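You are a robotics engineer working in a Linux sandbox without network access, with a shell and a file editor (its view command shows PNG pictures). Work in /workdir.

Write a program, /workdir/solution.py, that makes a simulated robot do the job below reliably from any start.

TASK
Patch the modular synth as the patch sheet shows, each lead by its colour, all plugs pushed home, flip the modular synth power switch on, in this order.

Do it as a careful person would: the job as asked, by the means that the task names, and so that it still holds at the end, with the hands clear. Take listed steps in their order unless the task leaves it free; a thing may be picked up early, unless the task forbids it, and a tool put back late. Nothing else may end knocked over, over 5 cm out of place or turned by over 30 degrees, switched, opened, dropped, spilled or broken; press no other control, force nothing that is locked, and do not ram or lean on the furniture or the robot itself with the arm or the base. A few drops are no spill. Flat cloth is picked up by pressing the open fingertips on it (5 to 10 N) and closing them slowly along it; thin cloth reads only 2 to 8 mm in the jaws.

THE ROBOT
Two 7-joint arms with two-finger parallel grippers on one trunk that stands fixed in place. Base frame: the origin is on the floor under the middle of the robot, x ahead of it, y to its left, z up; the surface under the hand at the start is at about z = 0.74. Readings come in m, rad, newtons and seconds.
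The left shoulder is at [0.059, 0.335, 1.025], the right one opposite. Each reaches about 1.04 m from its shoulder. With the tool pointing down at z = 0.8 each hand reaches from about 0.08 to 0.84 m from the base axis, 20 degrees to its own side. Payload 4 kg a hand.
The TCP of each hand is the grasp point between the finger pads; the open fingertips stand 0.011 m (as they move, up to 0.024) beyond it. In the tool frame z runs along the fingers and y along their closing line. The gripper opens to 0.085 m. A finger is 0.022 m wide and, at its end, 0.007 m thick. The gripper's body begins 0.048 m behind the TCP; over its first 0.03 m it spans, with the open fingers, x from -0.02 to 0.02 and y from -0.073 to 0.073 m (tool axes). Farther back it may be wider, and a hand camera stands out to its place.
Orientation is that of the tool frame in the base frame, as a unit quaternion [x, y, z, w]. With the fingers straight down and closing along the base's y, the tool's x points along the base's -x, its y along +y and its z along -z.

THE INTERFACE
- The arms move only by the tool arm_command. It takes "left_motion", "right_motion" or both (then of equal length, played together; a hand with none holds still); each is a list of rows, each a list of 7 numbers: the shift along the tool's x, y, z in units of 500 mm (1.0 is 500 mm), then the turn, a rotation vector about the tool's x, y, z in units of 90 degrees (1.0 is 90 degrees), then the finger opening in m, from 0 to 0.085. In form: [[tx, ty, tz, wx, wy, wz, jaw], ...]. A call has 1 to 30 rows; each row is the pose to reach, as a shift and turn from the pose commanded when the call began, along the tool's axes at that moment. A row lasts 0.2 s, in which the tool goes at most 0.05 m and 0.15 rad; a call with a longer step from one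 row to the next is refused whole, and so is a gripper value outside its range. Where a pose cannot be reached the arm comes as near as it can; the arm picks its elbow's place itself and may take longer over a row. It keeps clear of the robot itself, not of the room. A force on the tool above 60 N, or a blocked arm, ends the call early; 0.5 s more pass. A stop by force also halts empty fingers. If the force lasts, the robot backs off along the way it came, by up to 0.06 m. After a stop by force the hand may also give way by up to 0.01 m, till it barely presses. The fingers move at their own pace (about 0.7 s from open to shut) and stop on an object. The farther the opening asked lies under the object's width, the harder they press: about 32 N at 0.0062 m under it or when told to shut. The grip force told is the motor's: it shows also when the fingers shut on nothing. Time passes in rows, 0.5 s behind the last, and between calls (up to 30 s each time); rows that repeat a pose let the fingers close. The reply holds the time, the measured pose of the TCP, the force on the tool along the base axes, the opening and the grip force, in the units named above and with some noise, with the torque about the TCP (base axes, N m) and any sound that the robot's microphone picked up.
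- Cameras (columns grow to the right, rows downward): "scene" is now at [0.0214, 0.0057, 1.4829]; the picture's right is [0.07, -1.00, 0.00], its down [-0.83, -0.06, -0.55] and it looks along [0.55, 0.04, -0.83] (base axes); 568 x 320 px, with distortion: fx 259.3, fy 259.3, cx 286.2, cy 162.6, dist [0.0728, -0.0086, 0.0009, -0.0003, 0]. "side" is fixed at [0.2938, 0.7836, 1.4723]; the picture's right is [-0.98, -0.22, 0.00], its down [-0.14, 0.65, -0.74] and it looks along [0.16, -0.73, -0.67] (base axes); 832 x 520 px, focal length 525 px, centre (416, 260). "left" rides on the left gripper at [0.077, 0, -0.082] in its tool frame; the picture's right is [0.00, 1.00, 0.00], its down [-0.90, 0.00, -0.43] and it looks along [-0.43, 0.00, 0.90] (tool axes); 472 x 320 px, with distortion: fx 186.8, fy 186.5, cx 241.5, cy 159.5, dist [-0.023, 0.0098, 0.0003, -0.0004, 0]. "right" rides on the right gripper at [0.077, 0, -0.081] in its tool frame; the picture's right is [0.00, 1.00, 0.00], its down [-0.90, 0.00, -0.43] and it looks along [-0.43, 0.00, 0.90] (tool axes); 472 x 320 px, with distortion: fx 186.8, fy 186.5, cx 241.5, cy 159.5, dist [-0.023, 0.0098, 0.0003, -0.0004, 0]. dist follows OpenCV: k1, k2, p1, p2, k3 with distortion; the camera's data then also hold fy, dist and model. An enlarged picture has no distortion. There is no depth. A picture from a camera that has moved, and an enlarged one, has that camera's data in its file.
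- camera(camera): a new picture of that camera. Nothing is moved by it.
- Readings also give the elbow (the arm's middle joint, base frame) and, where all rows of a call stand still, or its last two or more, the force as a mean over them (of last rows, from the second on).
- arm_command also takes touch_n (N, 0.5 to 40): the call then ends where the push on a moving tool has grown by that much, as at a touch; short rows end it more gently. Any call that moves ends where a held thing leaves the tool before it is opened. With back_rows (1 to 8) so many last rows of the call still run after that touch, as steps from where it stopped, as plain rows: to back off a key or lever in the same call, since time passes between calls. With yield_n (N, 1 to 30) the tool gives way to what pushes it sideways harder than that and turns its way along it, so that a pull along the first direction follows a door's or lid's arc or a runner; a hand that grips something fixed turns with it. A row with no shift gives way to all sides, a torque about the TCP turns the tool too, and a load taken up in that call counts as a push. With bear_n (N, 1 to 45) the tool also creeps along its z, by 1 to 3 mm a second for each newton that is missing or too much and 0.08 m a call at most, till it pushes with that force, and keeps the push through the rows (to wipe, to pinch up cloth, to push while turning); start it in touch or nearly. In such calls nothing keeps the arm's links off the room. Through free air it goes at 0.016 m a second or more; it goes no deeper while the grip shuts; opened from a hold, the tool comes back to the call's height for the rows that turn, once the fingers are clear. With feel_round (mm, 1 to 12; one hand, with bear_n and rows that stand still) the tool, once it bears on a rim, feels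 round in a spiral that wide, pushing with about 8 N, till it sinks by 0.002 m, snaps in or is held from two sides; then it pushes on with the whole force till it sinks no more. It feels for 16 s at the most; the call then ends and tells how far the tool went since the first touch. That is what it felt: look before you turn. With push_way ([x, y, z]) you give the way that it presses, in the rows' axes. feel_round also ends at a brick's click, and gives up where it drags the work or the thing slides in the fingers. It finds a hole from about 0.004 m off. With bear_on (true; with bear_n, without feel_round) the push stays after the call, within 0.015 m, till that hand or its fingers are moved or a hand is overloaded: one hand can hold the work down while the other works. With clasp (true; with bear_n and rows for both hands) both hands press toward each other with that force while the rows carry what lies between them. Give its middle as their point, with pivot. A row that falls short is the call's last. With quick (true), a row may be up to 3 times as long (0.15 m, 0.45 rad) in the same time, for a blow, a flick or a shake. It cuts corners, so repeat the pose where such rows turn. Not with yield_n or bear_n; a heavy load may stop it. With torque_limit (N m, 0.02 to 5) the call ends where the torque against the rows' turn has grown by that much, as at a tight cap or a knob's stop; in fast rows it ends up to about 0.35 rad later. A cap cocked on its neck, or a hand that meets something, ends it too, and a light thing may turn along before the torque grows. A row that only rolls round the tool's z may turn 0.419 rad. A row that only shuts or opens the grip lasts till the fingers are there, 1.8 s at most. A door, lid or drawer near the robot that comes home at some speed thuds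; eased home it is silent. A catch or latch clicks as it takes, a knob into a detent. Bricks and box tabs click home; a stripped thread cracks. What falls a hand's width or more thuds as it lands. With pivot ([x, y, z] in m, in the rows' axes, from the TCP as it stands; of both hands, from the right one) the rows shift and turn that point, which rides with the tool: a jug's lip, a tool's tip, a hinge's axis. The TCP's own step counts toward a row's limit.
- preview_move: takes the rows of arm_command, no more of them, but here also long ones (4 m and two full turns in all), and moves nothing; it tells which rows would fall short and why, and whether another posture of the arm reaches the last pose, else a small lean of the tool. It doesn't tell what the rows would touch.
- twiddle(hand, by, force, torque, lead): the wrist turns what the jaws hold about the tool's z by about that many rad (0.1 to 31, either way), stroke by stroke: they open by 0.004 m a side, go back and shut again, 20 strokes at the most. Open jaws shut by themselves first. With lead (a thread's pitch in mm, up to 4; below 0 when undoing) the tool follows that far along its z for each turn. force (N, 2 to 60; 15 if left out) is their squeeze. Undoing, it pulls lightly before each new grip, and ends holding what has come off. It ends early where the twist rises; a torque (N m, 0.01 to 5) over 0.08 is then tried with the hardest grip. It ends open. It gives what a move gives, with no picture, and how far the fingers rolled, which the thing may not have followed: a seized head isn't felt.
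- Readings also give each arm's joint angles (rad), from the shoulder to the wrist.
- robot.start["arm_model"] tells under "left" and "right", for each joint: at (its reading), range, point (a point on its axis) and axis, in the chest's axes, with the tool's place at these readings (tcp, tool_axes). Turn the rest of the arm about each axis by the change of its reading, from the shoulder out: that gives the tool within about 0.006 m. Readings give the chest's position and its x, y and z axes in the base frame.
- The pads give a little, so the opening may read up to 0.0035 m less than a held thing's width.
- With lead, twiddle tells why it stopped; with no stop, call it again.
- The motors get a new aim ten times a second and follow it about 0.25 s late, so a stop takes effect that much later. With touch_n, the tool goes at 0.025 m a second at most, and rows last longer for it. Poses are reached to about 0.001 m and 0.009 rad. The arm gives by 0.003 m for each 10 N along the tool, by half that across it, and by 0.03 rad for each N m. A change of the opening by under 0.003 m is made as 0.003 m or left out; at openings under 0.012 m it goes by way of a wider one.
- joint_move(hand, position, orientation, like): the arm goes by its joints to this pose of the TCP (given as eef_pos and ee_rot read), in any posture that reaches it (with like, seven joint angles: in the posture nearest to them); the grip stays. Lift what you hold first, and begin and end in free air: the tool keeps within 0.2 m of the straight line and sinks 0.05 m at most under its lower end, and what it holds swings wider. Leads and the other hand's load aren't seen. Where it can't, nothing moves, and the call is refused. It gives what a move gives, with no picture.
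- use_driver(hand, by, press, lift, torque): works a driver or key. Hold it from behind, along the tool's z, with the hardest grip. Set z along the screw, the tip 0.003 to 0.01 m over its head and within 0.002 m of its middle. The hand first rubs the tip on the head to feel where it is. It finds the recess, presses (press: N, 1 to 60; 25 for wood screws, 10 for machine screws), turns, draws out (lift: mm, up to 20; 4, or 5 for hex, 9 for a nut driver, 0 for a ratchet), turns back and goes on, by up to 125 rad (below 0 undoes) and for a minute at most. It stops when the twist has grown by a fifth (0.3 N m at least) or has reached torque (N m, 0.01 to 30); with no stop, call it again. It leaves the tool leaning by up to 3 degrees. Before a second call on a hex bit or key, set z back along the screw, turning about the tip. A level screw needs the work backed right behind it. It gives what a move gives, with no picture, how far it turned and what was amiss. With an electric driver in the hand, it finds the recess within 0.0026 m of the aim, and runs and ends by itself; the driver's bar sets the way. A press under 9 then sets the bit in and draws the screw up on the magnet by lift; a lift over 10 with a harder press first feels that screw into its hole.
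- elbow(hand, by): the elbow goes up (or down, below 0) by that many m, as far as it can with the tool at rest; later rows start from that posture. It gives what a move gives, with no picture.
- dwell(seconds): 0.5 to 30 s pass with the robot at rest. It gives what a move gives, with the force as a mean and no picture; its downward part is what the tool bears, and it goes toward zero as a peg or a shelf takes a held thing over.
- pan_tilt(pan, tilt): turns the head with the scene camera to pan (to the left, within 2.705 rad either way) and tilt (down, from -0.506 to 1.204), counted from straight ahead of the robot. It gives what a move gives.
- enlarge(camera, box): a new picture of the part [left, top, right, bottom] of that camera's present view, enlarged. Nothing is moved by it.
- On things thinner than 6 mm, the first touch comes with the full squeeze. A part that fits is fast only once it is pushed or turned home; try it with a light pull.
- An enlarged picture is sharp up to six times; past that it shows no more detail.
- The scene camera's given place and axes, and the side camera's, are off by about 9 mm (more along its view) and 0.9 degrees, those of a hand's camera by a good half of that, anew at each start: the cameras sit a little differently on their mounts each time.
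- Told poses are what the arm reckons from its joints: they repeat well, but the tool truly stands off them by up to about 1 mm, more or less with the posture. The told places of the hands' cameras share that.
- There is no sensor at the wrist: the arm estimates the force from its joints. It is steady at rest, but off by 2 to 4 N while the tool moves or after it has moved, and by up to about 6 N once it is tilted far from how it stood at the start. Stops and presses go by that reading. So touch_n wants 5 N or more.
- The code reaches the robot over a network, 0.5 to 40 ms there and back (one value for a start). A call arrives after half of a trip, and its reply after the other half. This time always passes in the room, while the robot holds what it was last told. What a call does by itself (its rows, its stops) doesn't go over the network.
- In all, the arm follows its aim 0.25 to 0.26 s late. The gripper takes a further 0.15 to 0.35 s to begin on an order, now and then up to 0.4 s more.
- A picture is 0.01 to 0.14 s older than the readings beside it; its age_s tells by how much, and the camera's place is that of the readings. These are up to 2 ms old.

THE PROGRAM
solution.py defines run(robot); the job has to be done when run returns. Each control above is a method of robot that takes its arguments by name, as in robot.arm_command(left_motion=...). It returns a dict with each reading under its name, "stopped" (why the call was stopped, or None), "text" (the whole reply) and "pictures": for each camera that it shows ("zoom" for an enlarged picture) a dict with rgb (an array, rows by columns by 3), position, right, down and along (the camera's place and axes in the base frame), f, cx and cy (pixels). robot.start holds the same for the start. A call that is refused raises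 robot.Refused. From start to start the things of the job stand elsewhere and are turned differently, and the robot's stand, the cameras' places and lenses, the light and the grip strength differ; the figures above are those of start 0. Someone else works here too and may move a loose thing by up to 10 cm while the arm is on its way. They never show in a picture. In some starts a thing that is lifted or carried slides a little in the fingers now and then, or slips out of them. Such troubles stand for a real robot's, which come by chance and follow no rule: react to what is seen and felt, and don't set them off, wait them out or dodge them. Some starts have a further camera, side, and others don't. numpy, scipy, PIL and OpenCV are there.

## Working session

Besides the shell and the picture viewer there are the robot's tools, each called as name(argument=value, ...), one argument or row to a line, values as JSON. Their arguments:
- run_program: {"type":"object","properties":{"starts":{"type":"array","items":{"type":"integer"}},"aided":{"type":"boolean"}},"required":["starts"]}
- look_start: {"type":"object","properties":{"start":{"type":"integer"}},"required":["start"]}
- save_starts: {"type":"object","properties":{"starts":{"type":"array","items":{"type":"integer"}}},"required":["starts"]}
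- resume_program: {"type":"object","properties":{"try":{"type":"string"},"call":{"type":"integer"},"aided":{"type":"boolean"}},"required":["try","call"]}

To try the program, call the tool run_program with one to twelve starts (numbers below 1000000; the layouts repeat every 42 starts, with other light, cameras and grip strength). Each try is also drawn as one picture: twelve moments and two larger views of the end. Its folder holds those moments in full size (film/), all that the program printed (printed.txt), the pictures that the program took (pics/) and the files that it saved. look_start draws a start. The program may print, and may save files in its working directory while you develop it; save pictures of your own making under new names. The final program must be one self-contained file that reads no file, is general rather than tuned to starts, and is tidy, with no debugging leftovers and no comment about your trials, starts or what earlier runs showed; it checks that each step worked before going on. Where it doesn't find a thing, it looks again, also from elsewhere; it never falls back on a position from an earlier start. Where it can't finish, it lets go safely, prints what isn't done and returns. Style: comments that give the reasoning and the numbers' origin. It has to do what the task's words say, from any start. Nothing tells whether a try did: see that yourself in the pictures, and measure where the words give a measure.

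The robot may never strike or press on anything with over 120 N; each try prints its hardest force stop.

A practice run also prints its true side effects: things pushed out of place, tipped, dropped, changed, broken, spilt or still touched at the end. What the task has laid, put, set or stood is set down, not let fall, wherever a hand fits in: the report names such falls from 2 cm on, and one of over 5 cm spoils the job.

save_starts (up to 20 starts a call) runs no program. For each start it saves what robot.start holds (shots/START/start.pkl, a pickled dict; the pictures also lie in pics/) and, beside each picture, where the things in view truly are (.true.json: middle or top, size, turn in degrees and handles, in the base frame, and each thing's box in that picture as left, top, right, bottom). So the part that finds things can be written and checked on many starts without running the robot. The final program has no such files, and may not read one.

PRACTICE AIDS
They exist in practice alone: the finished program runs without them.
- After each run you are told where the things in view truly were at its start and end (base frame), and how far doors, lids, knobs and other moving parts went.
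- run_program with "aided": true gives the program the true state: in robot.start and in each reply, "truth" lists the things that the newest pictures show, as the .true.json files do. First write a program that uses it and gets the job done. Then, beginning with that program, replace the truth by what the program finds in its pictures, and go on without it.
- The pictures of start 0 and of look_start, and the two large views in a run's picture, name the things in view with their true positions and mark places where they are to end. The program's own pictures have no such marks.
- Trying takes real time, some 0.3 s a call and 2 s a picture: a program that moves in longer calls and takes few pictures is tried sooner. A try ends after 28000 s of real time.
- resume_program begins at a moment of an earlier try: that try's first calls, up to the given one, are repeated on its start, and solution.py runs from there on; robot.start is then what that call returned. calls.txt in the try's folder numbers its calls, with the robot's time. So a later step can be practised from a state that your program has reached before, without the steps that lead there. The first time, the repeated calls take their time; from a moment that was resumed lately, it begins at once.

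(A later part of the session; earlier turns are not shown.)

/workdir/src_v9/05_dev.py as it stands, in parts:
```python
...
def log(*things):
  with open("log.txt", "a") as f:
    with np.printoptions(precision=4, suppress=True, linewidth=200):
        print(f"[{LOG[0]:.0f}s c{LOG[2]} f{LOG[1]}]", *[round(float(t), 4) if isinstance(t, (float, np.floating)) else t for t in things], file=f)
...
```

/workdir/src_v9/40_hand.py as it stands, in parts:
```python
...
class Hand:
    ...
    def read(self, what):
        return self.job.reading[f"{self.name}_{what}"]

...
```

```bash
cd /workdir && cat > t90.py <<'E'
import re,glob,sys,numpy as np
for d in sorted(glob.glob('runs/0*')):
    n=int(d[5:8])
    if n not in (38,52,56,59,60,64): continue
    try: L=open(d+'/log.txt').read().split('\n')
    except: continue
    col=None; last=''; br=''
    for l in L:
        m=re.match(r'\[(\d+)s c(\d+) f\d+\] (.*)',l)
        if not m: continue
        t=m.group(3); c=m.group(2)
        if t.startswith('====='): col=t.split()[1]; last=br=''
        w=t.split()[0]
        if w in('pick','catch','bring','second','roundabout','let','shoulder','touch','dangles'): last=t[:70] if w in('bring','second','roundabout') else ' '.join(t.split()[:2])
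        if w=='bring': br=t[:45]
        if w=='TROUBLE' and not 'stand' in t and col: print(d[5:],col,'c'+c,t[8:60],'|',last,'|',br if last.startswith(('second','round')) else '')
        if 'HEARD' in t and 'pop' in t: print(d[5:],col,'c'+c,'POP','|',last)
        if w=='synth' and col:
            v=re.findall(r'-?\d+\.\d*',t.split(']',1)[1])
            if len(v)>=5 and float(v[4])>0.4 and np.hypot(float(v[0]),float(v[1]))>4: print(d[5:],col,'c'+c,'MOVED',v[0],v[1],v[3],'|',last,'|',br)
E
python3 t90.py | cut -c1-200 | grep -v "dangling plug is not" | head -120
```

```text
038_start133 yellow c645 the left hand has no clear way | pick left | 
052_start179 purple c318 the fingers missed the plug | touch [0.0008 | 
052_start179 yellow c842 the pin does not find the jack | bring left 0.3333 [ 0.2652 -0.9642  0.    ] [-0.016 -0.105  0.09 ] | 
052_start188 purple c323 MOVED 3.429 -2.1295 -0.0031 | second left [ 0.8639 -0.5037  0.    ] [ 0.158 -0.105  0.09 ] | bring right 0.0 [0.5021 0.8648 0.    ] [ 0.01
052_start188 red c344 MOVED -4.1652 1.5629 0.0049 |  | 
052_start188 red c358 the plug is not where it was | pick right | 
052_start188 orange c600 MOVED -4.3545 0.991 -0.0076 |  | 
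052_start188 orange c682 the synth is not where it was | second left [ 1.     -0.0054  0.    ] [ 0.158 -0.135  0.09 ] | bring right 0.539 [0.502  0.8648 0.    ] [ 0.
052_start197 yellow c688 the left hand has no clear way | pick left | 
052_start197 yellow c803 the pin does not find the jack | second right [0.9998 0.018  0.    ] [-0.158 -0.105  0.125] | bring left 0.0 [ 0.5121 -0.8589  0.    ] [-0.
052_start199 blue c191 POP | catch right
052_start199 blue c192 POP | catch right
052_start199 blue c222 MOVED -1.5507 10.1318 0.0158 | catch left | 
052_start199 green c294 no hand can get at the lead |  | 
052_start199 green c339 the right hand has no clear way | catch right | 
052_start199 green c348 the right hand has no clear way | catch right | 
052_start199 green c357 the right hand has no clear way | catch right | 
052_start199 green c1131 the plug slipped from the right hand | touch [0.0013 | 
052_start199 green c1170 joint_move was refused (it found no way there; nothi | pick right | 
052_start199 green c1208 joint_move was refused (it found no way there; nothi | pick right | 
052_start199 green c1253 the fingers missed the plug | touch [0.0005 | 
052_start199 green c1293 the fingers missed the plug | touch [0.0003 | 
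052_start199 green c1337 the fingers missed the plug | touch [0.0012 | 
052_start199 green c1377 the fingers missed the plug | touch [ | 
052_start203 blue c200 the left hand has no clear way | pick left | 
052_start203 blue c224 the left hand has no clear way | pick left | 
052_start203 blue c248 the left hand has no clear way | pick left | 
052_start203 orange c663 MOVED 9.174 18.4448 -0.0592 |  | 
056_start19 blue c583 POP | second left [ 0.0156 -0.9999  0.    ] None
056_start19 blue c659 the plug does not go home | shoulder 0.0029 | 
056_start19 blue c805 POP | second left [ 0.2776 -0.9607  0.    ] None
056_start19 yellow c1371 the left hand has no clear way |  | 
056_start19 yellow c1486 the pin does not find the jack | second right [-0.0145  0.9999  0.    ] [-0.158 -0.105  0.125] | bring left 0.6667 [ 0.0166 -0.9999  0.    ] [
056_start199 red c643 the pin does not find the jack | second left [ 0.2044 -0.9789  0.    ] None | bring right 1.3586 [ 0.9983 -0.0582  0.    ] 
056_start199 red c654 POP | second left [ 0.2044 -0.9789  0.    ] None
056_start199 red c735 the hand is hindered over the jack | second left [ 0.2007 -0.9797  0.    ] None | bring right 1.8408 [0.0582 0.9983 0.    ] [ 0
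056_start199 red c746 POP | second left [ 0.2007 -0.9797  0.    ] None
056_start199 red c750 the hands cannot trade heights | second left [ 0.2007 -0.9797  0.    ] None | bring right 1.8408 [0.0582 0.9983 0.    ] [ 0
056_start199 red c756 the hands cannot bring the lead to its jacks | second left [ 0.2007 -0.9797  0.    ] None | bring right 1.8408 [0.0582 0.9983 0.    ] [ 0
056_start199 red c759 the hands cannot trade heights | second left [ 0.2007 -0.9797  0.    ] None | bring right 1.8408 [0.0582 0.9983 0.    ] [ 0
056_start199 red c765 the hands cannot bring the lead to its jacks | second left [ 0.2007 -0.9797  0.    ] None | bring right 1.8408 [0.0582 0.9983 0.    ] [ 0
056_start199 yellow c910 the left hand has no clear way |  | 
056_start199 red c1108 the pin does not find the jack | bring right 3.435 [0.0622 0.9981 0.    ] [ 0.016 -0.105  0.09 ] | 
056_start199 red c1169 the pin does not find the jack | second left [-0.063 -0.998  0.   ] [ 0.1   -0.105  0.125] | bring right 3.4313 [0.0623 0.9981 0.    ] [ 0
056_start199 red c1172 POP | second left [-0.063 -0.998  0.   ] [ 0.1   -0.105  0.125]
056_start199 red c1185 the synth is not where it was | second left [ 0.1961 -0.9806  0.    ] [ 0.1   -0.105  0.125] | bring right 3.4313 [0.0623 0.9981 0.    ] [ 0
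056_start199 red c1203 the synth is not where it was | second left [ 0.1961 -0.9806  0.    ] [ 0.1   -0.105  0.125] | bring right 3.4313 [0.0623 0.9981 0.    ] [ 0
056_start199 red c1220 the synth is not where it was | second left [-0.0644 -0.9979  0.    ] [ 0.1   -0.105  0.125] | bring right 3.4313 [0.0623 0.9981 0.    ] [ 0
056_start199 red c1239 MOVED -22.316 -8.298 -0.1549 | second left [0.9806 0.1961 0.    ] [ 0.16  -0.105  0.125] | bring right 3.4313 [0.0623 0.9981 0.    ] [ 0
056_start199 red c1243 the hand is hindered over the jack | second left [0.9806 0.1961 0.    ] [ 0.16  -0.105  0.125] | bring right 3.4313 [0.0623 0.9981 0.    ] [ 0
056_start199 red c1252 the fingers missed the plug | second left [0.9806 0.1961 0.    ] [ 0.16  -0.105  0.125] | bring right 3.4313 [0.0623 0.9981 0.    ] [ 0
056_start199 red c1286 no hand can get at the lead |  | 
056_start199 red c1379 the plug slipped from the left hand | catch right | 
056_start199 red c1413 the dangling plug cannot be reached | dangles [-0.0088 | 
056_start199 red c1422 the dangling plug cannot be reached | dangles [-0.008 | 
056_start199 red c1432 the dangling plug cannot be reached | dangles [ | 
056_start8 blue c374 the right arm was stopped (stopped (left hand): the  | second left [ 0.4481 -0.894   0.    ] [ 0.042 -0.105  0.09 ] | bring right 1.5442 [ 0.9981 -0.0612  0.    ] 
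056_start8 blue c381 MOVED -10.776 3.8051 0.0385 | second left [ 0.4481 -0.894   0.    ] [ 0.042 -0.105  0.09 ] | bring right 1.5442 [ 0.9981 -0.0612  0.    ] 
056_start8 blue c389 POP | second left [ 0.4481 -0.894   0.    ] [ 0.042 -0.105  0.09 ]
059_start223 purple c379 POP | roundabout [ 0.158 -0.105  0.125]
059_start223 purple c385 MOVED 11.7447 8.8579 -0.0457 | roundabout [ 0.158 -0.105  0.125] | bring right 0.0 [0.5091 0.8607 0.    ] [ 0.01
059_start223 blue c403 POP | 
059_start23 pink c838 the fingers missed the plug | touch [0.0012 | 
059_start23 pink c875 the fingers missed the plug | touch [ | 
059_start23 pink c899 no hand can get at the lead | touch [ | 
059_start23 pink c920 no hand can get at the lead | touch [ | 
059_start23 pink c954 the fingers missed the plug | touch [-0.0003 | 
059_start23 pink c979 no hand can get at the lead | touch [-0.0003 | 
059_start23 pink c1014 the fingers missed the plug | touch [ | 
059_start23 pink c1256 the fingers missed the plug | touch [ | 
059_start23 pink c1293 the fingers missed the plug | touch [-0.0005 | 
059_start23 pink c1331 the fingers missed the plug | touch [ | 
059_start23 pink c1366 the fingers missed the plug | touch [-0.0014 | 
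059_start23 pink c1405 the fingers missed the plug | touch [ | 
059_start23 pink c1441 the fingers missed the plug | touch [0.0006 | 
059_start23 pink c1478 the fingers missed the plug | touch [ | 
059_start23 pink c1515 the fingers missed the plug | touch [0.0003 | 
059_start23 pink c1551 the fingers missed the plug | touch [ | 
059_start23 pink c1587 the fingers missed the plug | touch [ | 
059_start23 pink c1626 the fingers missed the plug | touch [-0.0008 | 
059_start23 pink c1665 the fingers missed the plug | touch [0.0003 | 
059_start23 pink c1702 the fingers missed the plug | touch [0.0007 | 
059_start23 pink c1740 the fingers missed the plug | touch [ | 
059_start3 yellow c822 the pin does not find the jack | bring left 0.0 [ 0.5002 -0.8659  0.    ] [-0.016 -0.105  0.09 ] | 
060_start87 pink c318 the lead is not to be seen |  | 
060_start87 pink c348 the lead is not to be seen |  | 
060_start87 pink c378 the lead is not to be seen |  | 
060_start87 pink c407 the lead is not to be seen |  | 
060_start87 pink c437 the lead is not to be seen |  | 
060_start87 pink c467 the lead is not to be seen |  | 
060_start87 pink c497 the lead is not to be seen |  | 
060_start87 pink c536 the lead is not to be seen |  | 
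060_start87 pink c566 the lead is not to be seen |  | 
060_start87 pink c596 the lead is not to be seen |  | 
060_start87 pink c625 the lead is not to be seen |  | 
060_start87 pink c655 the lead is not to be seen |  | 
060_start87 pink c685 the lead is not to be seen |  | 
060_start87 pink c714 the lead is not to be seen |  | 
060_start87 pink c753 the lead is not to be seen |  | 
060_start87 pink c783 the lead is not to be seen |  | 
060_start87 pink c813 the lead is not to be seen |  | 
060_start87 pink c843 the lead is not to be seen |  | 
060_start87 pink c873 the lead is not to be seen |  | 
060_start87 pink c903 the lead is not to be seen |  | 
060_start87 pink c932 the lead is not to be seen |  | 
064_start129 green c657 joint_move was refused (it found no way there; nothi | catch right | 
064_start129 green c665 joint_move was refused (it found no way there; nothi | catch right | 
064_start241 green c100 the right arm was stopped (stopped (right hand): the | catch left | 
064_start241 yellow c893 the left arm was stopped (stopped (left hand): the h | catch right | 
064_start241 green c1138 POP | second right [-0.4458  0.8951  0.    ] [-0.042 -0.105  0.09 ]
064_start241 green c1143 MOVED 7.6024 -4.422 0.0444 | second right [-0.4458  0.8951  0.    ] [-0.042 -0.105  0.09 ] | bring left 2.1179 [-0.551  -0.8345  0.    ] [
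064_start241 pink c1185 POP | 
064_start242 blue c223 the right arm was stopped (stopped (left hand): the  | second left [ 0.5033 -0.8641  0.    ] [ 0.042 -0.135  0.09 ] | bring right 1.5688 [1.     0.0045 0.    ] [-0
064_start242 blue c230 MOVED -6.4779 2.4071 0.0262 | second left [ 0.5033 -0.8641  0.    ] [ 0.042 -0.135  0.09 ] | bring right 1.5688 [1.     0.0045 0.    ] [-0
064_start242 blue c239 POP | second left [ 0.5033 -0.8641  0.    ] [ 0.042 -0.135  0.09 ]
064_start242 red c483 another plug lay under a finger | touch [0.0017 | 
064_start242 blue c1031 the synth is not where it was | second left [ 0.2873 -0.9578  0.    ] [ 0.042 -0.105  0.09 ] | bring right 5.3906 [-0.5259  0.8506  0.    ] 
064_start242 blue c1034 POP | second left [ 0.2873 -0.9578  0.    ] [ 0.042 -0.105  0.09 ]
064_start242 blue c1037 MOVED -103.7525 -35.6277 -0.407 | second left [ 0.2873 -0.9578  0.    ] [ 0.042 -0.105  0.09 ] | bring right 5.3906 [-0.5259  0.8506  0.    ] 
064_start242 purple c1128 the left arm was stopped (stopped (left hand): the h | touch [-0.003 | 
```

```bash
cd /workdir && cat > t91.py <<'E'
import re,glob,sys,numpy as np,collections
T=collections.defaultdict(lambda:[0,[]])
for d in sorted(glob.glob('runs/0*')):
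    n=int(d[5:8])
    if n not in (38,52,56,59,64) and n<65: continue
    try: L=open(d+'/log.txt').read().split('\n')
    except: continue
    col=None; key=None; seen=set(); phase=None
    for l in L:
        m=re.match(r'\[(\d+)s c(\d+) f\d+\] (.*)',l)
        if not m: continue
        t=m.group(3); c=m.group(2); w=t.split()[0]
        if t.startswith('====='): col=t.split()[1]
        if w=='bring':
            v=[float(x) for x in re.findall(r'-?\d+\.\d*',t)]
            side=1 if 'left' in t else -1
            deg=int(round(-side*np.degrees(np.arctan2(v[2],v[1]))/15)*15)
            key=(col,'1st',t.split()[1],deg); T[key][0]+=1; cur=key; flagged=False
        if w=='second':
            v=[float(x) for x in re.findall(r'-?\d+\.\d*',t)]
            side=1 if 'left' in t else -1
            deg=int(round(-side*np.degrees(np.arctan2(v[1],v[0]))/15)*15)
            k2=(col,'2nd',t.split()[1],deg); T[k2][0]+=1
        if w in('pick',): key=None
        bad=None
        if w=='TROUBLE' and ('slipped' in t or 'stopped' in t or 'not where' in t): bad='T'
        if 'HEARD' in t and 'pop' in t: bad='P'
        if w=='synth':
            v=re.findall(r'-?\d+\.\d*',t.split(']',1)[1])
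            if len(v)>=5 and float(v[4])>0.4 and np.hypot(float(v[0]),float(v[1]))>4: bad='M'
        if bad and key and not flagged: T[key][1].append(f'{d[5:].replace("start","")}:{bad}{c}'); flagged=True
for k in sorted(T): print(k,T[k][0],' '.join(T[k][1]))
E
python3 t91.py | cut -c1-220
```

```text
('blue', '1st', 'left', 105) 1 
('blue', '1st', 'right', -15) 1 056_19:P805
('blue', '1st', 'right', 0) 48 056_19:P583 056_8:T374 064_242:T223 064_249:T221
('blue', '1st', 'right', 15) 3 
('blue', '1st', 'right', 60) 1 
('blue', '1st', 'right', 120) 1 064_242:T1031
('blue', '2nd', 'left', 60) 31 
('blue', '2nd', 'left', 75) 14 
('blue', '2nd', 'left', 90) 9 
('blue', '2nd', 'right', 75) 1 
('green', '1st', 'left', 60) 44 
('green', '1st', 'left', 75) 3 
('green', '1st', 'left', 120) 1 064_241:P1138
('green', '2nd', 'right', 60) 39 
('green', '2nd', 'right', 75) 5 
('green', '2nd', 'right', 90) 3 
('green', '2nd', 'right', 120) 1 
('orange', '1st', 'right', 30) 1 064_243:T718
('orange', '1st', 'right', 45) 2 064_243:T697 064_243:P890
('orange', '1st', 'right', 60) 42 052_188:T682 064_243:T629 064_243:T649
('orange', '1st', 'right', 75) 4 
('orange', '1st', 'right', 90) 3 
('orange', '2nd', 'left', 0) 36 
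('orange', '2nd', 'left', 15) 3 
('orange', '2nd', 'left', 30) 1 
('orange', '2nd', 'left', 75) 9 
('pink', '1st', 'right', 60) 36 052_188:M600 052_203:M663
('pink', '1st', 'right', 75) 4 
('pink', '2nd', 'left', 0) 2 
('pink', '2nd', 'left', 15) 5 
('pink', '2nd', 'left', 30) 25 
('pink', '2nd', 'left', 45) 2 
('pink', '2nd', 'left', 60) 2 
('pink', '2nd', 'left', 75) 4 
('purple', '1st', 'right', 60) 44 052_188:M323 059_223:P379
('purple', '1st', 'right', 75) 3 
('purple', '1st', 'right', 105) 1 
('purple', '2nd', 'left', 0) 1 
('purple', '2nd', 'left', 15) 3 
('purple', '2nd', 'left', 30) 34 
('purple', '2nd', 'left', 45) 1 
('purple', '2nd', 'left', 60) 6 
('purple', '2nd', 'left', 75) 3 
('red', '1st', 'right', 0) 1 056_199:P654
('red', '1st', 'right', 15) 1 
('red', '1st', 'right', 60) 41 
('red', '1st', 'right', 75) 6 
('red', '1st', 'right', 90) 3 056_199:P746 056_199:P1172
('red', '2nd', 'left', -15) 1 
('red', '2nd', 'left', 0) 2 
('red', '2nd', 'left', 15) 1 
('red', '2nd', 'left', 30) 5 
('red', '2nd', 'left', 45) 15 
('red', '2nd', 'left', 60) 12 
('red', '2nd', 'left', 75) 14 
('red', '2nd', 'left', 90) 6 
('yellow', '1st', 'left', 60) 37 
('yellow', '1st', 'left', 75) 10 
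('yellow', '1st', 'left', 90) 3 
('yellow', '2nd', 'right', -15) 1 
('yellow', '2nd', 'right', 0) 43 
('yellow', '2nd', 'right', 15) 3 
('yellow', '2nd', 'right', 30) 1 
('yellow', '2nd', 'right', 45) 1 
('yellow', '2nd', 'right', 90) 1 
```

```bash
cd /workdir && cat src/00_head.py src/05_dev.py resume.sh build.sh n2.py; grep -n "" runs/064_start249/log.txt | grep -v "push\|align\|gap\|height\|emerging\|registered" | awk -F'c' '{print}' | grep "c2[0-3][0-9] " | cut -c1-140
```

```text
"""Patch the modular synth as its patch sheet shows, then switch it on."""

import copy
import itertools
from collections import Counter, namedtuple
from functools import cached_property

import cv2
import numpy as np
from scipy import ndimage
from scipy.optimize import least_squares, linear_sum_assignment
from scipy.spatial.distance import cdist
from scipy.spatial.transform import Rotation

TABLE_Z = 0.74          # as given; replaced by the panel's measured height less PANEL_HEIGHT
JOINT_MARGIN = 0.08     # rad kept from every joint's end
TRIES = 6               # troubles borne with one lead before it is given up

# The synth's make, in m, in panel axes: u to the right, v away from the player, w up,
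# from the middle of the third module's face plate.
PITCH = 0.058                       # from module to module
ROWS = (0.012, -0.023, -0.058)      # v of the three jacks of a module
PLATE = (0.02875, 0.0835)           # half sides of a face plate; plates 0, 2 and 4 are white
PANEL_HEIGHT = 0.062                # over the table
CASE = [((-0.166, -0.089, -0.07), (0.268, 0.089, 0.0)),     # the box and its two wooden cheeks
        ((-0.166, -0.092, -0.07), (-0.151, 0.092, 0.005)), ((0.253, -0.092, -0.07), (0.268, 0.092, 0.005))]
KNOB_V, KNOB_HEIGHT, KNOB_RADIUS = 0.054, 0.022, 0.011
ROCKER, LAMP = (0.222, -0.031), (0.222, 0.02)

# The patch sheet: about A3, leaning back on its stand. Its drawing has the panel's 6 x 3 jacks on a regular grid,
# given here in shares of its width (from the left) and height (from below).
SHEET = (0.42, 0.30)
SHEET_FOOT = 0.005      # its lower edge over the table
SHEET_BERTH = 0.012     # kept from it, as its place is known less well than the panel's
SHEET_LEAN = np.radians(30)
SHEET_COLUMNS = 0.107 + 0.1562 * np.arange(6)
SHEET_ROWS = 0.702 - 0.14 * np.arange(3)

# A plug, measured from its foot, where the pin leaves the eight-sided body.
PIN, BODY, RELIEF = 0.014, 0.03, 0.008
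PIN_RADIUS, PLUG_RADIUS = 0.00175, 0.0056
CABLE = 0.29

# Tints (see View.tints) of the colours that leads come in, and of what lies behind them.
COLOURS = {"red": (0.74, 0.36), "orange": (0.44, 0.83), "yellow": (0.12, 0.8), "green": (-0.47, 0.08),
           "blue": (-0.29, -0.66), "purple": (0.31, -0.46), "pink": (0.49, 0.0)}
BACKDROPS = {"wood": (0.21, 0.42), "dim room": (0.03, -0.36)}
WARMER = np.array([0.38, 0.92])     # the way a tint shifts from the room's bluish light to the lamp's


class Trouble(Exception):
    """A step did not work out; the caller may try another way."""


import pickle, base64, zlib
LOG = [0, 0, 0]
N_LEADS = 7
STATE = None
PINS = []
def log(*things):
  with open("log.txt", "a") as f:
    with np.printoptions(precision=4, suppress=True, linewidth=200):
        print(f"[{LOG[0]:.0f}s c{LOG[2]} f{LOG[1]}]", *[round(float(t), 4) if isinstance(t, (float, np.floating)) else t for t in things], file=f)
def shot(views, plug):
    LOG[1] += 1
    ims = []
    for v in views:
        im = v.rgb[..., ::-1].copy()
        for p in v.project(np.vstack([plug_rims(v, plug)[0], plug.at(PIN)])):
            cv2.circle(im, tuple(np.clip(np.round(p * 16), -9e4, 9e4).astype(int).tolist()), 14, (255, 255, 255), -1, cv2.LINE_AA, 4)
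        ims.append(im)
    cv2.imwrite(f"fit{LOG[1]:03d}.jpg", np.hstack(ims))
class Counted:
    def __init__(s, robot):
        s.r, s.Refused, s.start = robot, robot.Refused, dict(robot.start)
        if STATE:
            s.state = pickle.loads(zlib.decompress(base64.b64decode(STATE)))
            LOG[2] = s.state["call"]
            s.start = dict({**s.state["reading"], **robot.start}, pictures={
                k: dict(v, rgb=np.zeros((v["size"][1], v["size"][0], 3), np.uint8)) for k, v in s.state["lenses"].items()})
    def __getattr__(s, name):
        def f(**k):
            out = getattr(s.r, name)(**k)
            LOG[2] += 1
            return out
        return f
def checkpoint(job, name):
    L = {}
    for k in job.eyes.lenses:
        v = job.eyes.lens(k)
        L[k] = dict(position=v.told.p, right=v.told.R[:, 0], down=v.told.R[:, 1], along=v.told.R[:, 2], f=v.f[0], fy=v.f[1],
                    cx=v.middle[0] + .5, cy=v.middle[1] + .5, dist=v.dist, size=v.size)
    st = dict(call=LOG[2], lenses=L, reading={k: v for k, v in job.reading.items() if k not in ("pictures", "truth")},
              mounts=job.eyes.mounts, whites=job.eyes.whites, panel=(job.room.panel.origin, job.room.panel.yaw), sheet=job.room.sheet,
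              plugged=job.room.plugged, patch=job.patch, home=job.home,
              hands={n: (tuple(h.aim), h.jaw, h.held and tuple(h.held)) for n, h in job.hands.items()})
    pickle.dump(st, open(f"state{LOG[2]:04d}_{name}.pkl", "wb"))
def restore(job):
    if not STATE:
        return False
    st = job.robot.state
    job.eyes.mounts, job.eyes.whites, job.patch = st["mounts"], st["whites"], st["patch"]
    job.room.panel, job.room.sheet, job.room.plugged = Panel(*st["panel"]), st["sheet"], st["plugged"]
    job.home = st.get("home", set(st["plugged"]))
    for n, (aim, jaw, held) in st["hands"].items():
        h = job.hands[n]
        h.aim, h.jaw, h.held = Pose(*aim), jaw, held and Plug(*held)
    return True


#!/bin/sh
# resume.sh RUN CALL [extra.py]: builds solution.py with the state last saved at or before that call
cd /workdir; f=$(ls runs/$1/state*.pkl | awk -F'state' -v c=$2 'substr($2,1,4)+0<=c' | tail -1); c=$2; shift; shift
./build.sh "$@"; python -c "import zlib,base64,pickle;s=pickle.load(open('$f','rb'));s['call']=$c;print('STATE = '+repr(base64.b64encode(zlib.compress(pickle.dumps(s)))))" >> solution.py; echo $f
#!/bin/sh
# build.sh [extra files]: concatenates src/ (and extras) into solution.py
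cd /workdir && cat src/[0-9]*.py "$@" > solution.py && python -m py_compile solution.py

def work(self):
    restore(self); self.troubles = 1; self.attempt(self.free_leads); self.powered = True
Job.work = work
Snag.grazes = lambda self, c: False
MOST_STEPS = 3
78:[257s c202 f17] bring right 1.4463 [ 0.9999 -0.0143  0.    ] [-0.13  -0.105  0.09 ]
79:[257s c204 f17] synth ['left', 'right'] [0.2277 0.2811 0.0125] 0.0014 0.6254
82:[257s c206 f17] in_hand right 0.5921 [ 8.4025 -0.4955 37.4068] 39.1079 -0.0099 [4, 29] 0.0119
84:[260s c210 f18] in_hand right 0.5989 [ 7.0158 -0.6951 36.6667] 39.1478 -0.0052 [11, 36] 0.0119
91:[270s c216 f19] HEARD : snap
93:[273s c219 f19] second left [ 0.2464 -0.9692  0.    ] [ 0.042 -0.135  0.09 ]
94:[277s c221 f19] HEARD : thud
95:[277s c221 f19] STOPPED stopped (left hand): the held thing left the tool; the commanded pose is now the measured one
96:[277s c221 f19] TROUBLE the right arm was stopped (stopped (left hand): the held thing left the tool; the commanded pose is now the measu
97:[285s c228 f19] synth ['scene'] [-0.2378 -0.2843  0.0069] -0.0012 0.6771
103:[301s c238 f19] HEARD : pop
```

```bash
cd /workdir && cat src/85_snag.py
```

```text
# ---------------------------------------------------------------- a lead under the sheet's stand

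CLAMP = 0.045           # how far out from the stand's corner a hand has good room beside the one that stops the stand
LAID = 0.135            # as far out as a plug's rear is laid, since the table may end a hand's length from the stand
MOST_PULL = 34          # N across the fingers; at some 36 N a wrist gives way
MOST_STEPS = 14         # six free a lead if all goes well
LEANING_GRIPS = ((90, False), (90, True), (115, False), (115, True), (140, False), (140, True))


class Snag:
    """The sheet's stand may be set down on a lead, which is then pinched in the seam between its board and its base
    plate with 10 to 30 N of friction, while the stand itself slides at 2 N and would be tipped over by lifting the lead.
    Pulled by one end, the cable only runs through as through an eyelet. So both strands are laid out past the corner
    and clamped together, and the bight is drawn along the seam and out, while the other hand stops the board's edge.
    Spots are counted from that corner, at a lying cable's height: out along the seam, to the front, and up."""

    def __init__(self, job):
        self.job, self.room = job, job.room
        self.lead = None
        self.depth, self.alongside = 0.0, 0.0       # the cable touches the seam so far inside the corner, and for so long
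        for self.puller in job.hands.values():
            self.colours = self.entering(self.emerging(job.patch))
            if self.colours and not self.grazes(self.colours):
                break
            self.colours = []

    @property
    def stopper(self):
        return self.puller.other

    @property
    def axes(self):
        along, _, face = self.room.sheet[1]
        return np.array([-self.puller.side * along, unit(face * [1, 1, 0]), UP])

    def place(self, spots):
        return self.room.sheet[0] + (np.asarray(spots) + [SHEET[0] / 2, 0, -0.003]) @ self.axes

    def local(self, points):
        return (points - self.place([0, 0, 0])) @ self.axes.T

    def tail(self, plug):
        """The cable it takes from the crossing to a plug; it leaves the plug straight for a finger's width."""
        return norm(plug.at(-BODY - 2 * PAD) - self.place([-self.depth, 0, 0])) + 2 * PAD

    def bearing(self, plug):
        """A plug's angle round the crossing, from the way out towards the front."""
        out, front, _ = self.local(plug.at(-BODY / 2))
        return np.arctan2(front, out + self.depth)

    # -- seeing it

    def strip(self, colours, out, front):
        """Each colour's mask on the table over these ranges, by rows along the longer one."""
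        spots = np.stack(np.broadcast_arrays(np.arange(*out, 0.001)[:, None], np.arange(*front, 0.001), 0), -1)
        spots = self.place(spots if len(spots) < spots.shape[1] else spots.transpose(1, 0, 2))
        view = self.job.eyes.zoom("scene", spots.reshape(-1, 3))
        return {colour: view.sample(spots, view.masks[colour]) for colour in colours}

    def emerging(self, colours):
        """Those of the colours that come out from behind the corner."""
        strips = self.strip(colours, (0.012, 0.022), (-0.1, 0.004))
        log("emerging", {c: round(float(m.max(1).mean()), 2) for c, m in strips.items()})
        return [colour for colour, mask in strips.items() if mask.max(1).mean() > 0.6]

    def entering(self, colours):
        """Those that go in under the board's front. A thin cable's blurred edges pass for the neighbouring
        colour too; its plugs will settle that."""
        strips = self.strip(colours, (-0.2, 0.005), (0.002, 0.007)) if colours else {}
        strips = {colour: mask for colour, mask in strips.items() if mask.max(1).mean() > 0.6}
        if strips:
            # Further out, a strand that arches up may seem to touch the board as well.
            mask = np.max(list(strips.values()), 0)[:, ::-1]
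            runs, share = ndimage.label(mask.max(0) > 0.7 * mask.max())[0], mask.mean(0)
            innermost = runs[(share > 0.7 * share.max()) & (runs > 0)].max(initial=1)
            self.depth = max(0.001 * (runs == innermost).argmax() - 0.005, 0.005)
            self.alongside = max(0.001 * (runs == innermost).sum() - 0.006, 0)
            log("crossing", list(strips), self.depth, self.alongside)
        return list(strips)

    def grazes(self, colours):
        """Whether the cable is seen to run by the corner in one piece."""
        mask = np.max(list(self.strip(colours, (-0.08, 0.02), (-0.05, 0.08)).values()), 0)
        pieces = ndimage.label(ndimage.binary_opening(mask > 0.5, np.ones((2, 2))))[0]
        return bool(set(pieces[0]) & set(pieces[-1]) - {0})

    def still_caught(self):
        return self.entering(self.colours) or self.emerging(self.colours)

    def plugs(self):
        """The outer plug, which lies further back, and the inner one. Near the board or behind
        the synth they may show only to the hand's camera, from low down or from straight above."""
        hand, found = self.puller, {colour: [] for colour in self.colours}
        for tilts, near in itertools.product(((), (45, 60, 30), (-25, -10, 5)), self.place([(0.08, -0.02, 0), (-0.14, 0.04, 0)])):
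            camera = hand.name if tilts else "scene"
            if tilts:
                hand.fly_to([self.job.eyes.facing(hand, near, attitude(-hand.side * np.radians(turn), np.radians(tilt)), 0.3)
                             for turn in (20, 0, 40) for tilt in tilts])
            for colour, plugs in found.items():
                for _, _, plug in Sight(self.job, colour).on_table(camera, [self.room.panel.local(near)[:2]]):
                    if len(plugs) < 2 and all(norm(plug.foot - other.foot) > 0.01 for other in plugs):
                        plugs.append(plug)
                plugs.sort(key=self.bearing)
                if len(plugs) == 2 and (len(found) == 1 or self.local(plugs[0].foot)[1] < 0):
                    self.colours, self.lead = [colour], Lead(self.job, colour, self.job.patch[colour])
                    if self.bearing(plugs[1]) < np.pi / 2:      # it crosses at the end further from the inner plug
                        self.depth, self.alongside = self.depth + self.alongside, 0.0
                    return plugs
        raise Trouble("a plug of the lead under the stand is not to be seen")

    def lines_across(self, plugs):
        """Lines across both strands, short of their plugs, as (skew, the way out at right angles to it, ends)."""
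        (out, front, _), along, lines = self.axes, np.arange(-0.12, 0.12, 0.001), []
        view = self.job.eyes.zoom("scene", lattice(self.place([0.06, 0, 0]), (0.12, 0.08, 0), 0.02))
        for skew, x in itertools.product((0, 0.25, 0.5, 0.65, 0.8), np.r_[CLAMP - 0.01, CLAMP - 0.005, CLAMP:0.11:0.01]):
            away, middle = np.cos(skew) * out + np.sin(skew) * front, self.place([x, 0, 0])
            line = middle + along[:, None] * (np.cos(skew) * front - np.sin(skew) * out)
            cable = ndimage.binary_opening(view.sample(line[None], view.masks[self.colours[0]])[0] > 0.5, [1, 1, 1])
            if (ndimage.label(cable)[1] > 1 or cable.sum() > 7) and min((plug.at(-BODY) - middle) @ away for plug in plugs) > 0.011:
                lines.append((skew, away, line[cable][[0, -1]]))
        return lines

    # -- planning

    def at_edge(self, hand, turns, spot=(0.015, 0, 0)):
        """Options (cost, poses) for shut fingers to reach 20 mm past the board's edge, turned outwards by so many degrees. They come round
        it high and wide, where there is room, and end low: there they stand near the line of the pull and the stand does not swing round."""
        (out, front, _), up, options = self.axes, self.room.sheet[1][1], []
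        for (rank, turn), tilt in itertools.product(enumerate(turns), (45, 55, 35, 25, 65)):
            axes = attitude(np.arctan2(front[1], front[0]) + self.puller.side * np.radians(turn), -np.radians(tilt))
            pose = Pose(self.place(spot) + 0.036 * up - (fingertip(0) - 0.02) * axes[:, 2], axes)
            wide = shifted(pose, 0.02 * up + 0.012 * out)
            near = shifted(wide, -0.04 * axes[:, 2])
            poses = [shifted(near, 0.05 * (front - out) + 0.04 * UP), near, wide, shifted(pose, 0.02 * up), pose]
            planned = hand.plan(poses[:3], alone_from=0, skip="sheet", load=out * (hand is self.stopper))
            if planned and len(hand.chain.postures(pose)):
                options.append((2.5 * rank + 0.3 * planned[0], poses))
        return options

    def stops(self):
        """Turned outwards the stopper reaches further, but the edge may ramp off its fingers; 16 mm higher up it leaves more room."""
        return [(cost + more, poses) for more, spot in ((0, (0.015, 0, 0)), (2, (0.015, -0.008, 0.014)))
                for cost, poses in self.at_edge(self.stopper, (0, 15, 30, 45), spot)]

    def beside(self, stops, pose):
        """Those of the stops that leave room for the puller's hand at the pose (the fingers' outlines are too stout); the tighter, the dearer."""
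        middles, radii = hand_outline(pose.p[None], pose.R[None], 2 * PLUG_RADIUS)
        rooms = [apart(*hand_outline(np.array([p.p for p in poses]), np.array([p.R for p in poses]), 0), middles[0], radii).min()
                 for _, poses in stops]
        return [(cost + 300 * max(0, 0.015 - room), poses) for (cost, poses), room in zip(stops, rooms) if room > -0.004]

    def grips(self, hand, plug):
        return self.lead.holds(hand, plug, True, PICK_GRIPS[:2] + LEANING_GRIPS)

    def hauls(self, hand, plug, swings):
        """Options (cost, poses to the plug, Hold, poses with it) for a hard pull at the end of one of the swings. From the body the pads
        slide off at 24 N; shut on the cable behind it, they bear on its shoulder. Fingers that lean over the body must clear its 10 mm."""
        holds = [(cost + 10 + 8 * self.job.troubles, *rest) for cost, *rest in self.grips(hand, plug)]
        for grip in PICK_GRIPS + LEANING_GRIPS[2:]:
            holds += self.lead.holds(hand, plug, True, [grip], BODY + 0.003 + 0.01 * max(0, np.tan(np.radians(grip[0] - 90))))
        return [(cost + more, come, hold, [pose_for(on_way, hold.grip, ahead) for on_way, ahead in course])
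                for (cost, come, hold), (more, course) in itertools.product(holds, swings)]

    def round_crossing(self, bearing, length, roll, rise=0.0):
        """(plug, the fingers' way at it) for a plug just over the table, or risen, that points away from the crossing
        at that bearing, with so much cable. With roll the tool leans towards the robot."""
        out, front, _ = self.axes
        way, rise = np.cos(bearing) * out + np.sin(bearing) * front, rise * abs(np.sin(bearing))
        root = self.place([-self.depth, 0, 0.006 + 0.012 * roll]) + (length - 2 * PAD) * (np.cos(rise) * way + np.sin(rise) * UP)
        ahead = -np.cos(roll) * UP - np.sin(roll) * front
        axis = unit(way - ahead * (way @ ahead))
        return Plug(root + (2 * PAD + BODY) * axis, axis), ahead

    def swings(self, plug, end, rises=(0.3,)):
        """Options (cost, course) to take the plug round the crossing to the bearing end, over the synth if that is in the way.
        The cable keeps 8 mm of slack, so as not to drag the stand."""
        length, options = self.tail(plug) - 0.008, []
        spots = np.linspace((self.bearing(plug), length), (end, min(length, self.depth + LAID)), 5)[1:]
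        for roll, rise in itertools.product((0, 0.3, 0.55), rises):
            course = [self.round_crossing(*spot, roll, rise) for spot in spots]
            bodies = np.array([on_way.at(np.linspace(-BODY, PIN, FINGER_BALLS)[:, None]) for on_way, _ in course])
            options.append((2 * roll + rise + 300 * max(0, 0.008 - self.room.clearance(bodies, PLUG_RADIUS).min()), course))
        return options

    # -- doing it

    def take_along(self, hand, options, lightly=False, load=(0, 0, 0)):
        """Do the best of the options (cost, poses to the plug, Hold, four poses with it, and the haul's end, which is
        only planned for). Tells whether there was one. Taken lightly, a cable alongside stays under the fingertips."""
        planned = hand.best_plan([(cost, come + [shifted(come[1], 0.012 * UP)] + poses, hold) for cost, come, hold, poses in options
                                  if len(hand.chain.postures(poses[-1]))], alone_from=0, skip="sheet", load=load)
        if planned:
            _, postures, (_, poses, hold) = planned
            log("take", hand.name, planned[0], *hold[2:], poses[-1].R[:, 2])
            self.lead.take(postures[0], hold, EMPTY, lightly)
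            hand.nudge(0.012 * UP)
            for pose in poses[3:7]:
                hand.slide(pose, step=0.012)
        return bool(planned)

    def leave(self, hand):
        hand.held = None
        hand.grip(JAW_NARROW + 0.008)
        hand.nudge(-0.02 * hand.aim.R[:, 2], step=0.01)
        self.job.withdraw(hand)

    def haul(self, hand, way, far):
        """So far, in steps of 12 mm; near the most that a wrist bears, in small ones that let the cable creep. Then take the load off.
        Once the other hand bears nothing, the cable is free or the stand has got away: two more steps will do."""
        hands, pull, most, idle, travels = (hand, hand.other), 0, 0, 0, [-np.inf] * 12
        places, forces = np.array([each.pose.p for each in hands]), np.array([each.force for each in hands])
        for _ in range(60):
            moved = hand.nudge(np.clip(0.002 * (MOST_PULL - pull), 0, 0.012) * way, step=0.004, rest=2 if pull < MOST_PULL - 6 else 8)
            travel = [1, -1] @ ([each.pose.p for each in hands] - places) @ way
            pull, borne = ([each.force for each in hands] - forces) @ way * [-1, 1]
            most = max(most, borne)
            idle += borne < 1.5 and (most > 7 or travel > 0.05)
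            log("pull", travel, round(pull, 1), hand.gap, hand.other.force @ self.axes.T)
            if travel > far or idle > 2 or travel < travels[-12] + 0.001 or not moved:
                break
            travels.append(travel)
        self.job.eyes.zoom("scene", lattice(self.place([0, 0, 0]), (0.1, 0.25, 0.02), 0.02))  #DEV
        self.job.eyes.look(hand.other.name)  #DEV
        self.job.survey.zoom_on_sheet("scene", self.room.sheet)  #DEV
        hand.nudge(-0.0015 * max(pull, 0) * way)        # the two arms give 1.5 mm a newton

    def while_at_edge(self, hand, options, step, *arguments):
        planned = hand.best_plan([(cost, poses[:3], poses) for cost, poses in options], 2,
                                 alone_from=1, skip="sheet", load=self.axes[0] * (hand is self.stopper))
        if not planned:
            raise Trouble("the stand's edge cannot be reached")
        poses = planned[2][2]
        log("stop", hand.name, planned[2][0], poses[-1].R[:, 2] @ self.axes.T)
        hand.fly(planned[1][0])
        hand.grip(0)
        for pose in poses[1:]:
            hand.slide(pose, step=0.012)
        checkpoint(self.job, "stopped")  #DEV
        try:
            step(*arguments)
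        finally:
            moved = hand.aim.p - poses[-1].p
            for pose in poses[-2::-1]:
                hand.slide(shifted(pose, moved), step=0.015)
            self.job.withdraw(hand)
            self.job.park(hand)

    def haul_out(self, far):
        """The puller hauls along the seam, a little backwards to stay clear of it, while the other hand stops the board."""
        self.job.survey.follow_sheet()
        stops = self.beside(self.stops(), self.puller.pose)
        self.while_at_edge(self.stopper, stops, self.haul, self.puller, unit([1, -0.04, 0]) @ self.axes, far)

    def push_corner(self, by):
        """Inwards and to the front by its edge, which undoes the shift that a haul gives it, or backwards by its face."""
        hand, (out, front, _) = self.puller, self.axes

        def push(gap):
            hand.nudge(by + gap, touch_n=15)
            hand.nudge(-gap / 2)

        log("shove", by @ self.axes.T)
        if by @ out < -0.4 * norm(by):
            self.while_at_edge(hand, self.at_edge(hand, (-30, -15, -45, 0)), push, -0.008 * out)
        else:
            self.while_at_edge(hand, self.at_edge(hand, (0, -15, -30), (-0.035, 0.04, 0)), push, -0.014 * front)

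    def lay(self, plug, front):
        """Out past the corner, with its rear so far to the front; a strand that has little to spare is drawn taut.
        Tells whether the plug could be reached."""
        hand, length, options = self.puller, min(self.tail(plug), self.depth + LAID), []
        bearing = np.arcsin(np.clip(front / length, -0.6, 0.6))
        taut = 0.016 * (length < self.depth + CLAMP + 0.03) * np.array([np.cos(bearing), np.sin(bearing), 0]) @ self.axes
        for (cost, come, hold), (more, course) in itertools.product(self.grips(hand, plug), self.swings(plug, bearing, (0.3, 0.8, 1.2))):
            poses = [pose_for(on_way, hold.grip, ahead) for on_way, ahead in course]
            options.append((cost + more, come, hold, poses + [shifted(poses[-1], taut)]))
        crowding = self.lead.sight.crowding(self.job.eyes.zoom("scene", plug.surroundings(0.05)), plug)
        log("crowding", crowding)
        if not self.take_along(hand, options, crowding > 0.14):
            return False
        hand.nudge(taut, step=0.008)
        self.leave(hand)
        return True

    def tow(self, far):
        """The outer strand, led round the corner, takes that along to the front. Then it is laid straight out again."""
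        hand, plug, corner, front, options = self.puller, self.plugs()[0], self.place([0, 0, 0]), self.axes[1], []
        for (cost, come, hold), (more, course) in itertools.product(self.grips(hand, plug), self.swings(plug, 0.6)):
            poses = [pose_for(on_way, hold.grip, ahead) for on_way, ahead in course]
            options.append((cost + more, come, hold, poses + [shifted(poses[-1], 0.08 * front)]))
        if not self.take_along(hand, options):
            raise Trouble("the lead under the stand cannot be reached")
        for _ in range(6):
            self.job.survey.follow_sheet()
            short = far - (self.place([0, 0, 0]) - corner) @ front
            log("tow", short)
            if short < 0.01 or not hand.nudge(min(short, 0.025) * front, step=0.008):
                break
        held = hand.held.to_room(hand.pose)
        hub = self.place([-self.depth, 0, 0])
        for share in (1, 0.7, 0.4):
            straight = turned(shifted(hand.aim, -0.008 * held.axis), -share * hand.side * self.bearing(held) * UP, hub)
            if hand.plan([straight], from_here=True, skip="sheet"):
                hand.slide(straight, step=0.012)
                break
        self.leave(hand)

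    def lengthen_outer(self, plug, by):
        hand, stops, options = self.puller, self.stops(), []
        for cost, come, hold, poses in self.hauls(hand, plug, self.swings(plug, -0.08)):
            cost += min((stop[0] for stop in self.beside(stops, poses[-1])), default=np.inf)
            if cost < np.inf:
                options.append((cost, come, hold, poses + [shifted(poses[-1], (by + 0.03) * self.axes[0])]))
        if not self.take_along(hand, options, load=self.axes[0]):
            return self.lay(plug, 0.035)    # pointing more to the front, it can be taken with the tool leaning away from the stopper
        self.haul_out(by + 0.015)       # the slack and the stop's play come first
        self.leave(hand)

    def while_pinching(self, step, *arguments):
        """The puller takes the board by its edge, 20 mm deep."""
        self.job.survey.follow_sheet()
        hand, (_, up, face), options = self.puller, self.room.sheet[1], []
        for skew, tilt, side in itertools.product((0, 0.07, 0.14, 0.21), np.radians((35, 20, 50)), (1, -1)):
            # Askew the arm reaches further, and the stand turns a little in the fingers.
            ahead = -np.cos(tilt) * self.axes[0] - np.sin(tilt) * up
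            axes = rotation(hand.side * skew * UP) @ frame(ahead, side * np.cross(face, ahead))
            pose = Pose(self.place([-0.02, 0, 0]) + 0.045 * up - fingertip(0) * axes[:, 2], axes)
            options.append((len(options) / 2, [shifted(pose, -0.07 * axes[:, 2]), shifted(pose, -0.04 * axes[:, 2])], pose))
        planned = hand.best_plan(options, skip="sheet")
        if not planned:
            raise Trouble("the stand cannot be held")
        hand.fly(planned[1][0])
        hand.grip(0.036)
        hand.slide(planned[2][2], step=0.015)
        hand.grip(0)
        log("pinch", hand.gap, hand.force, hand.aim.R[:, 2])
        try:
            if hand.gap > EMPTY:
                step(*arguments)
        finally:
            hand.grip(0.036)
            hand.nudge(-0.07 * hand.aim.R[:, 2])

    def lengthen_inner(self, plug, by):
        """The hands trade parts: one holds the stand, the other draws cable through to the front."""
        hand, options = self.stopper, []
        for angle in np.radians((135, 150)):
            course = [self.round_crossing(angle, self.tail(plug) - 0.008, 0.3, 0.1)] * 4
            options += [(*option, poses + [shifted(poses[-1], (by + 0.028) * course[0][0].axis)])
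                        for *option, poses in self.hauls(hand, plug, [(4 * angle, course)])]
        if not self.take_along(hand, options):
            raise Trouble("the lead under the stand cannot be reached")
        way = unit((hand.held.to_room(hand.pose).at(-BODY) - self.place([-self.depth, 0, 0])) * [1, 1, 0])
        self.while_pinching(self.haul, hand, way, by + 0.008)
        self.leave(hand)

    def draw_out(self, plugs):
        """The tool leans outwards, away from the stopper; where it cannot reach so, also towards the robot.
        Tells whether the strands lay so that it could be tried."""
        hand, (out, front, _), stops, options = self.puller, self.axes, self.stops(), []
        for (skew, away, ends), lean, side in itertools.product(self.lines_across(plugs), (0.9, 0.7, 1.05), (1, -1)):
            spare = (JAW_WIDE - norm(ends[1] - ends[0])) / 2
            # A strand that arches over the table seems to lie further back than it does.
            middle = ends.mean(0) + np.clip(spare - 0.005, 0, 0.005) * unit(ends[1] - ends[0]) - 0.002 * UP
            axes = frame(-np.cos(lean) * UP - np.sin(lean) * away, side * UP)
            pose = Pose(middle - axes @ [-side * PAD, 0, fingertip(JAW_WIDE)], axes)       # by the fingertips' lowest edge
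            onto_seam = -(0.004 + self.local(middle)[1]) * front
            cost = min((stop[0] for stop in self.beside(stops, shifted(pose, onto_seam))), default=np.inf)
            if spare > 0.004 and cost < np.inf:
                poses = [shifted(pose, 0.08 * UP), shifted(pose, 0.008 * UP), shifted(pose, 0.008 * UP + onto_seam + (self.depth + 0.06) * out)]
                options.append((cost + 6 * skew + 300 * max(0, 0.015 - spare), poses, pose, onto_seam))
        hand.grip(JAW_WIDE)
        planned = hand.best_plan([option for option in options if len(hand.chain.postures(option[1][-1]))], skip="sheet", load=out)
        if not planned:
            return False
        _, postures, (_, poses, pose, onto_seam) = planned
        log("clamp", planned[0], self.local(pose.p), pose.R[:, 2])
        hand.fly(postures[0], other_idle=True)
        hand.slide(poses[1])
        self.job.eyes.look(hand.name)  #DEV
        hand.slide(shifted(pose, -0.008 * UP), touch_n=6)
        hand.nudge(0.0012 * UP)
        hand.grip_in_place(np.r_[JAW_WIDE - 0.012:0.018:-0.012, 0])
        log("both", hand.gap, hand.force)
        self.job.eyes.look(hand.name)  #DEV
        if hand.gap < EMPTY:
            raise Trouble("the fingers missed the strands")
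        hand.nudge(0.001 * UP + onto_seam, step=0.008)
        start = hand.aim
        self.haul_out(self.depth + 0.09)
        self.job.survey.follow_sheet()
        # Back from the table's end, and once it is free, clear of the stand.
        self.colours = self.still_caught()
        aside = np.zeros(3) if self.colours else 0.045 * front + 0.012 * UP
        hand.nudge(aside, step=0.01)
        hand.slide(shifted(start, aside * [1, 1, 0]), step=0.012)
        self.leave(hand)
        return True

    def step(self):
        outer, inner = self.plugs()
        log("plugs", self.colours, self.local(outer.at(-BODY)), self.local(inner.at(-BODY)), self.depth, self.tail(outer), self.tail(inner))
        (outer_out, outer_front, _), (inner_out, inner_front, _) = (self.local(plug.at(-BODY)) for plug in (outer, inner))
        enough = min(self.depth + CLAMP + 0.035, CABLE / 2)     # for a strand to be clamped short of its plug
        spare = min(CABLE - enough - 0.01, self.depth + LAID + 0.02) - self.tail(outer)
        beside_outer, beside_inner = max(outer_front + 0.025, 0.01), min(inner_front - 0.025, -0.01)
        if self.bearing(inner) > np.radians(70) and self.tail(inner) < enough - 0.01:
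            self.lengthen_inner(inner, enough + 0.01 - self.tail(inner))
        elif self.bearing(outer) > np.radians(25) and self.tail(outer) > enough and self.lay(outer, -0.01):
            return      # out of the inner one's way
        elif self.bearing(inner) > np.radians(45) and self.lay(inner, beside_outer):
            return      # so it crosses the seam squarely, and runs through at half the force
        elif spare > 0.025 and self.tail(outer) < enough + 0.015:
            self.lengthen_outer(outer, spare)
        elif not self.draw_out((outer, inner)):
            inner_amiss = inner_front - beside_outer + 2 * max(0, CLAMP + 0.015 - inner_out)
            outer_amiss = beside_inner - outer_front + 2 * max(0, CLAMP + 0.015 - outer_out)
            self.lay(*((inner, beside_outer) if inner_amiss > outer_amiss - 0.005 else (outer, beside_inner)))

    def attempt(self, step, *arguments):
        self.room.berth = -0.008        # the fingers may brush the stand; their outline is that much too stout
        if not self.job.attempt(step, *arguments):
            self.job.troubles += 1
            for hand in self.job.hands.values():
                hand.held = None
            self.job.collect_hands()
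        self.job.clear_hands()
        self.room.berth = SHEET_BERTH
        self.job.survey.follow_sheet()

    def put_back(self, found):
        """The stand to within 30 mm of where it was found: by the edge on the side that it has gone to, or else
        by the corner that has come further forward, which takes the middle along by half."""
        for _ in range(3):
            along, _, face = found[1]
            way = found[0] - self.room.sheet[0]
            aside, back = way @ along, -way @ unit(face * [1, 1, 0])
            if norm(way) < 0.03 or max(abs(aside), back) < 0.02:
                break
            by_edge = abs(aside) > back
            self.puller = self.job.hands["left" if (aside if by_edge else -self.room.sheet[1][0] @ face) > 0 else "right"]
            self.attempt(self.push_corner, aside * along if by_edge else -1.5 * back * self.axes[1])

    def free(self):
        """Each step goes by where the plugs are seen to lie. Where the corner is too far off for the stopper
        to stand square to it, it is brought nearer: towed, if there is room behind the synth, or else pushed inwards."""
        if not self.colours:
            return
        found, by = self.room.sheet, np.zeros(3)
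        corner = self.place([0, 0, 0])
        if not self.at_edge(self.stopper, (0,)):
            room = self.room.panel.local(corner)[1] - 0.2
            if room > 0.08:
                self.attempt(self.tow, 0.08)
            else:
                by = [-0.025, np.clip(room, 0, 0.04), 0]
        corner = self.place(by)
        for _ in range(MOST_STEPS):
            self.colours = self.still_caught()
            way = corner - self.place([0, 0, 0])
            if self.colours and norm(way) > 0.024 and way @ self.axes[0] < -0.4 * norm(way):
                self.attempt(self.push_corner, way)
                self.colours = self.still_caught()
            if not self.colours:
                break
            checkpoint(self.job, "snag")  #DEV
            self.attempt(self.step)
        self.colours = self.still_caught()
        self.put_back(found)
```

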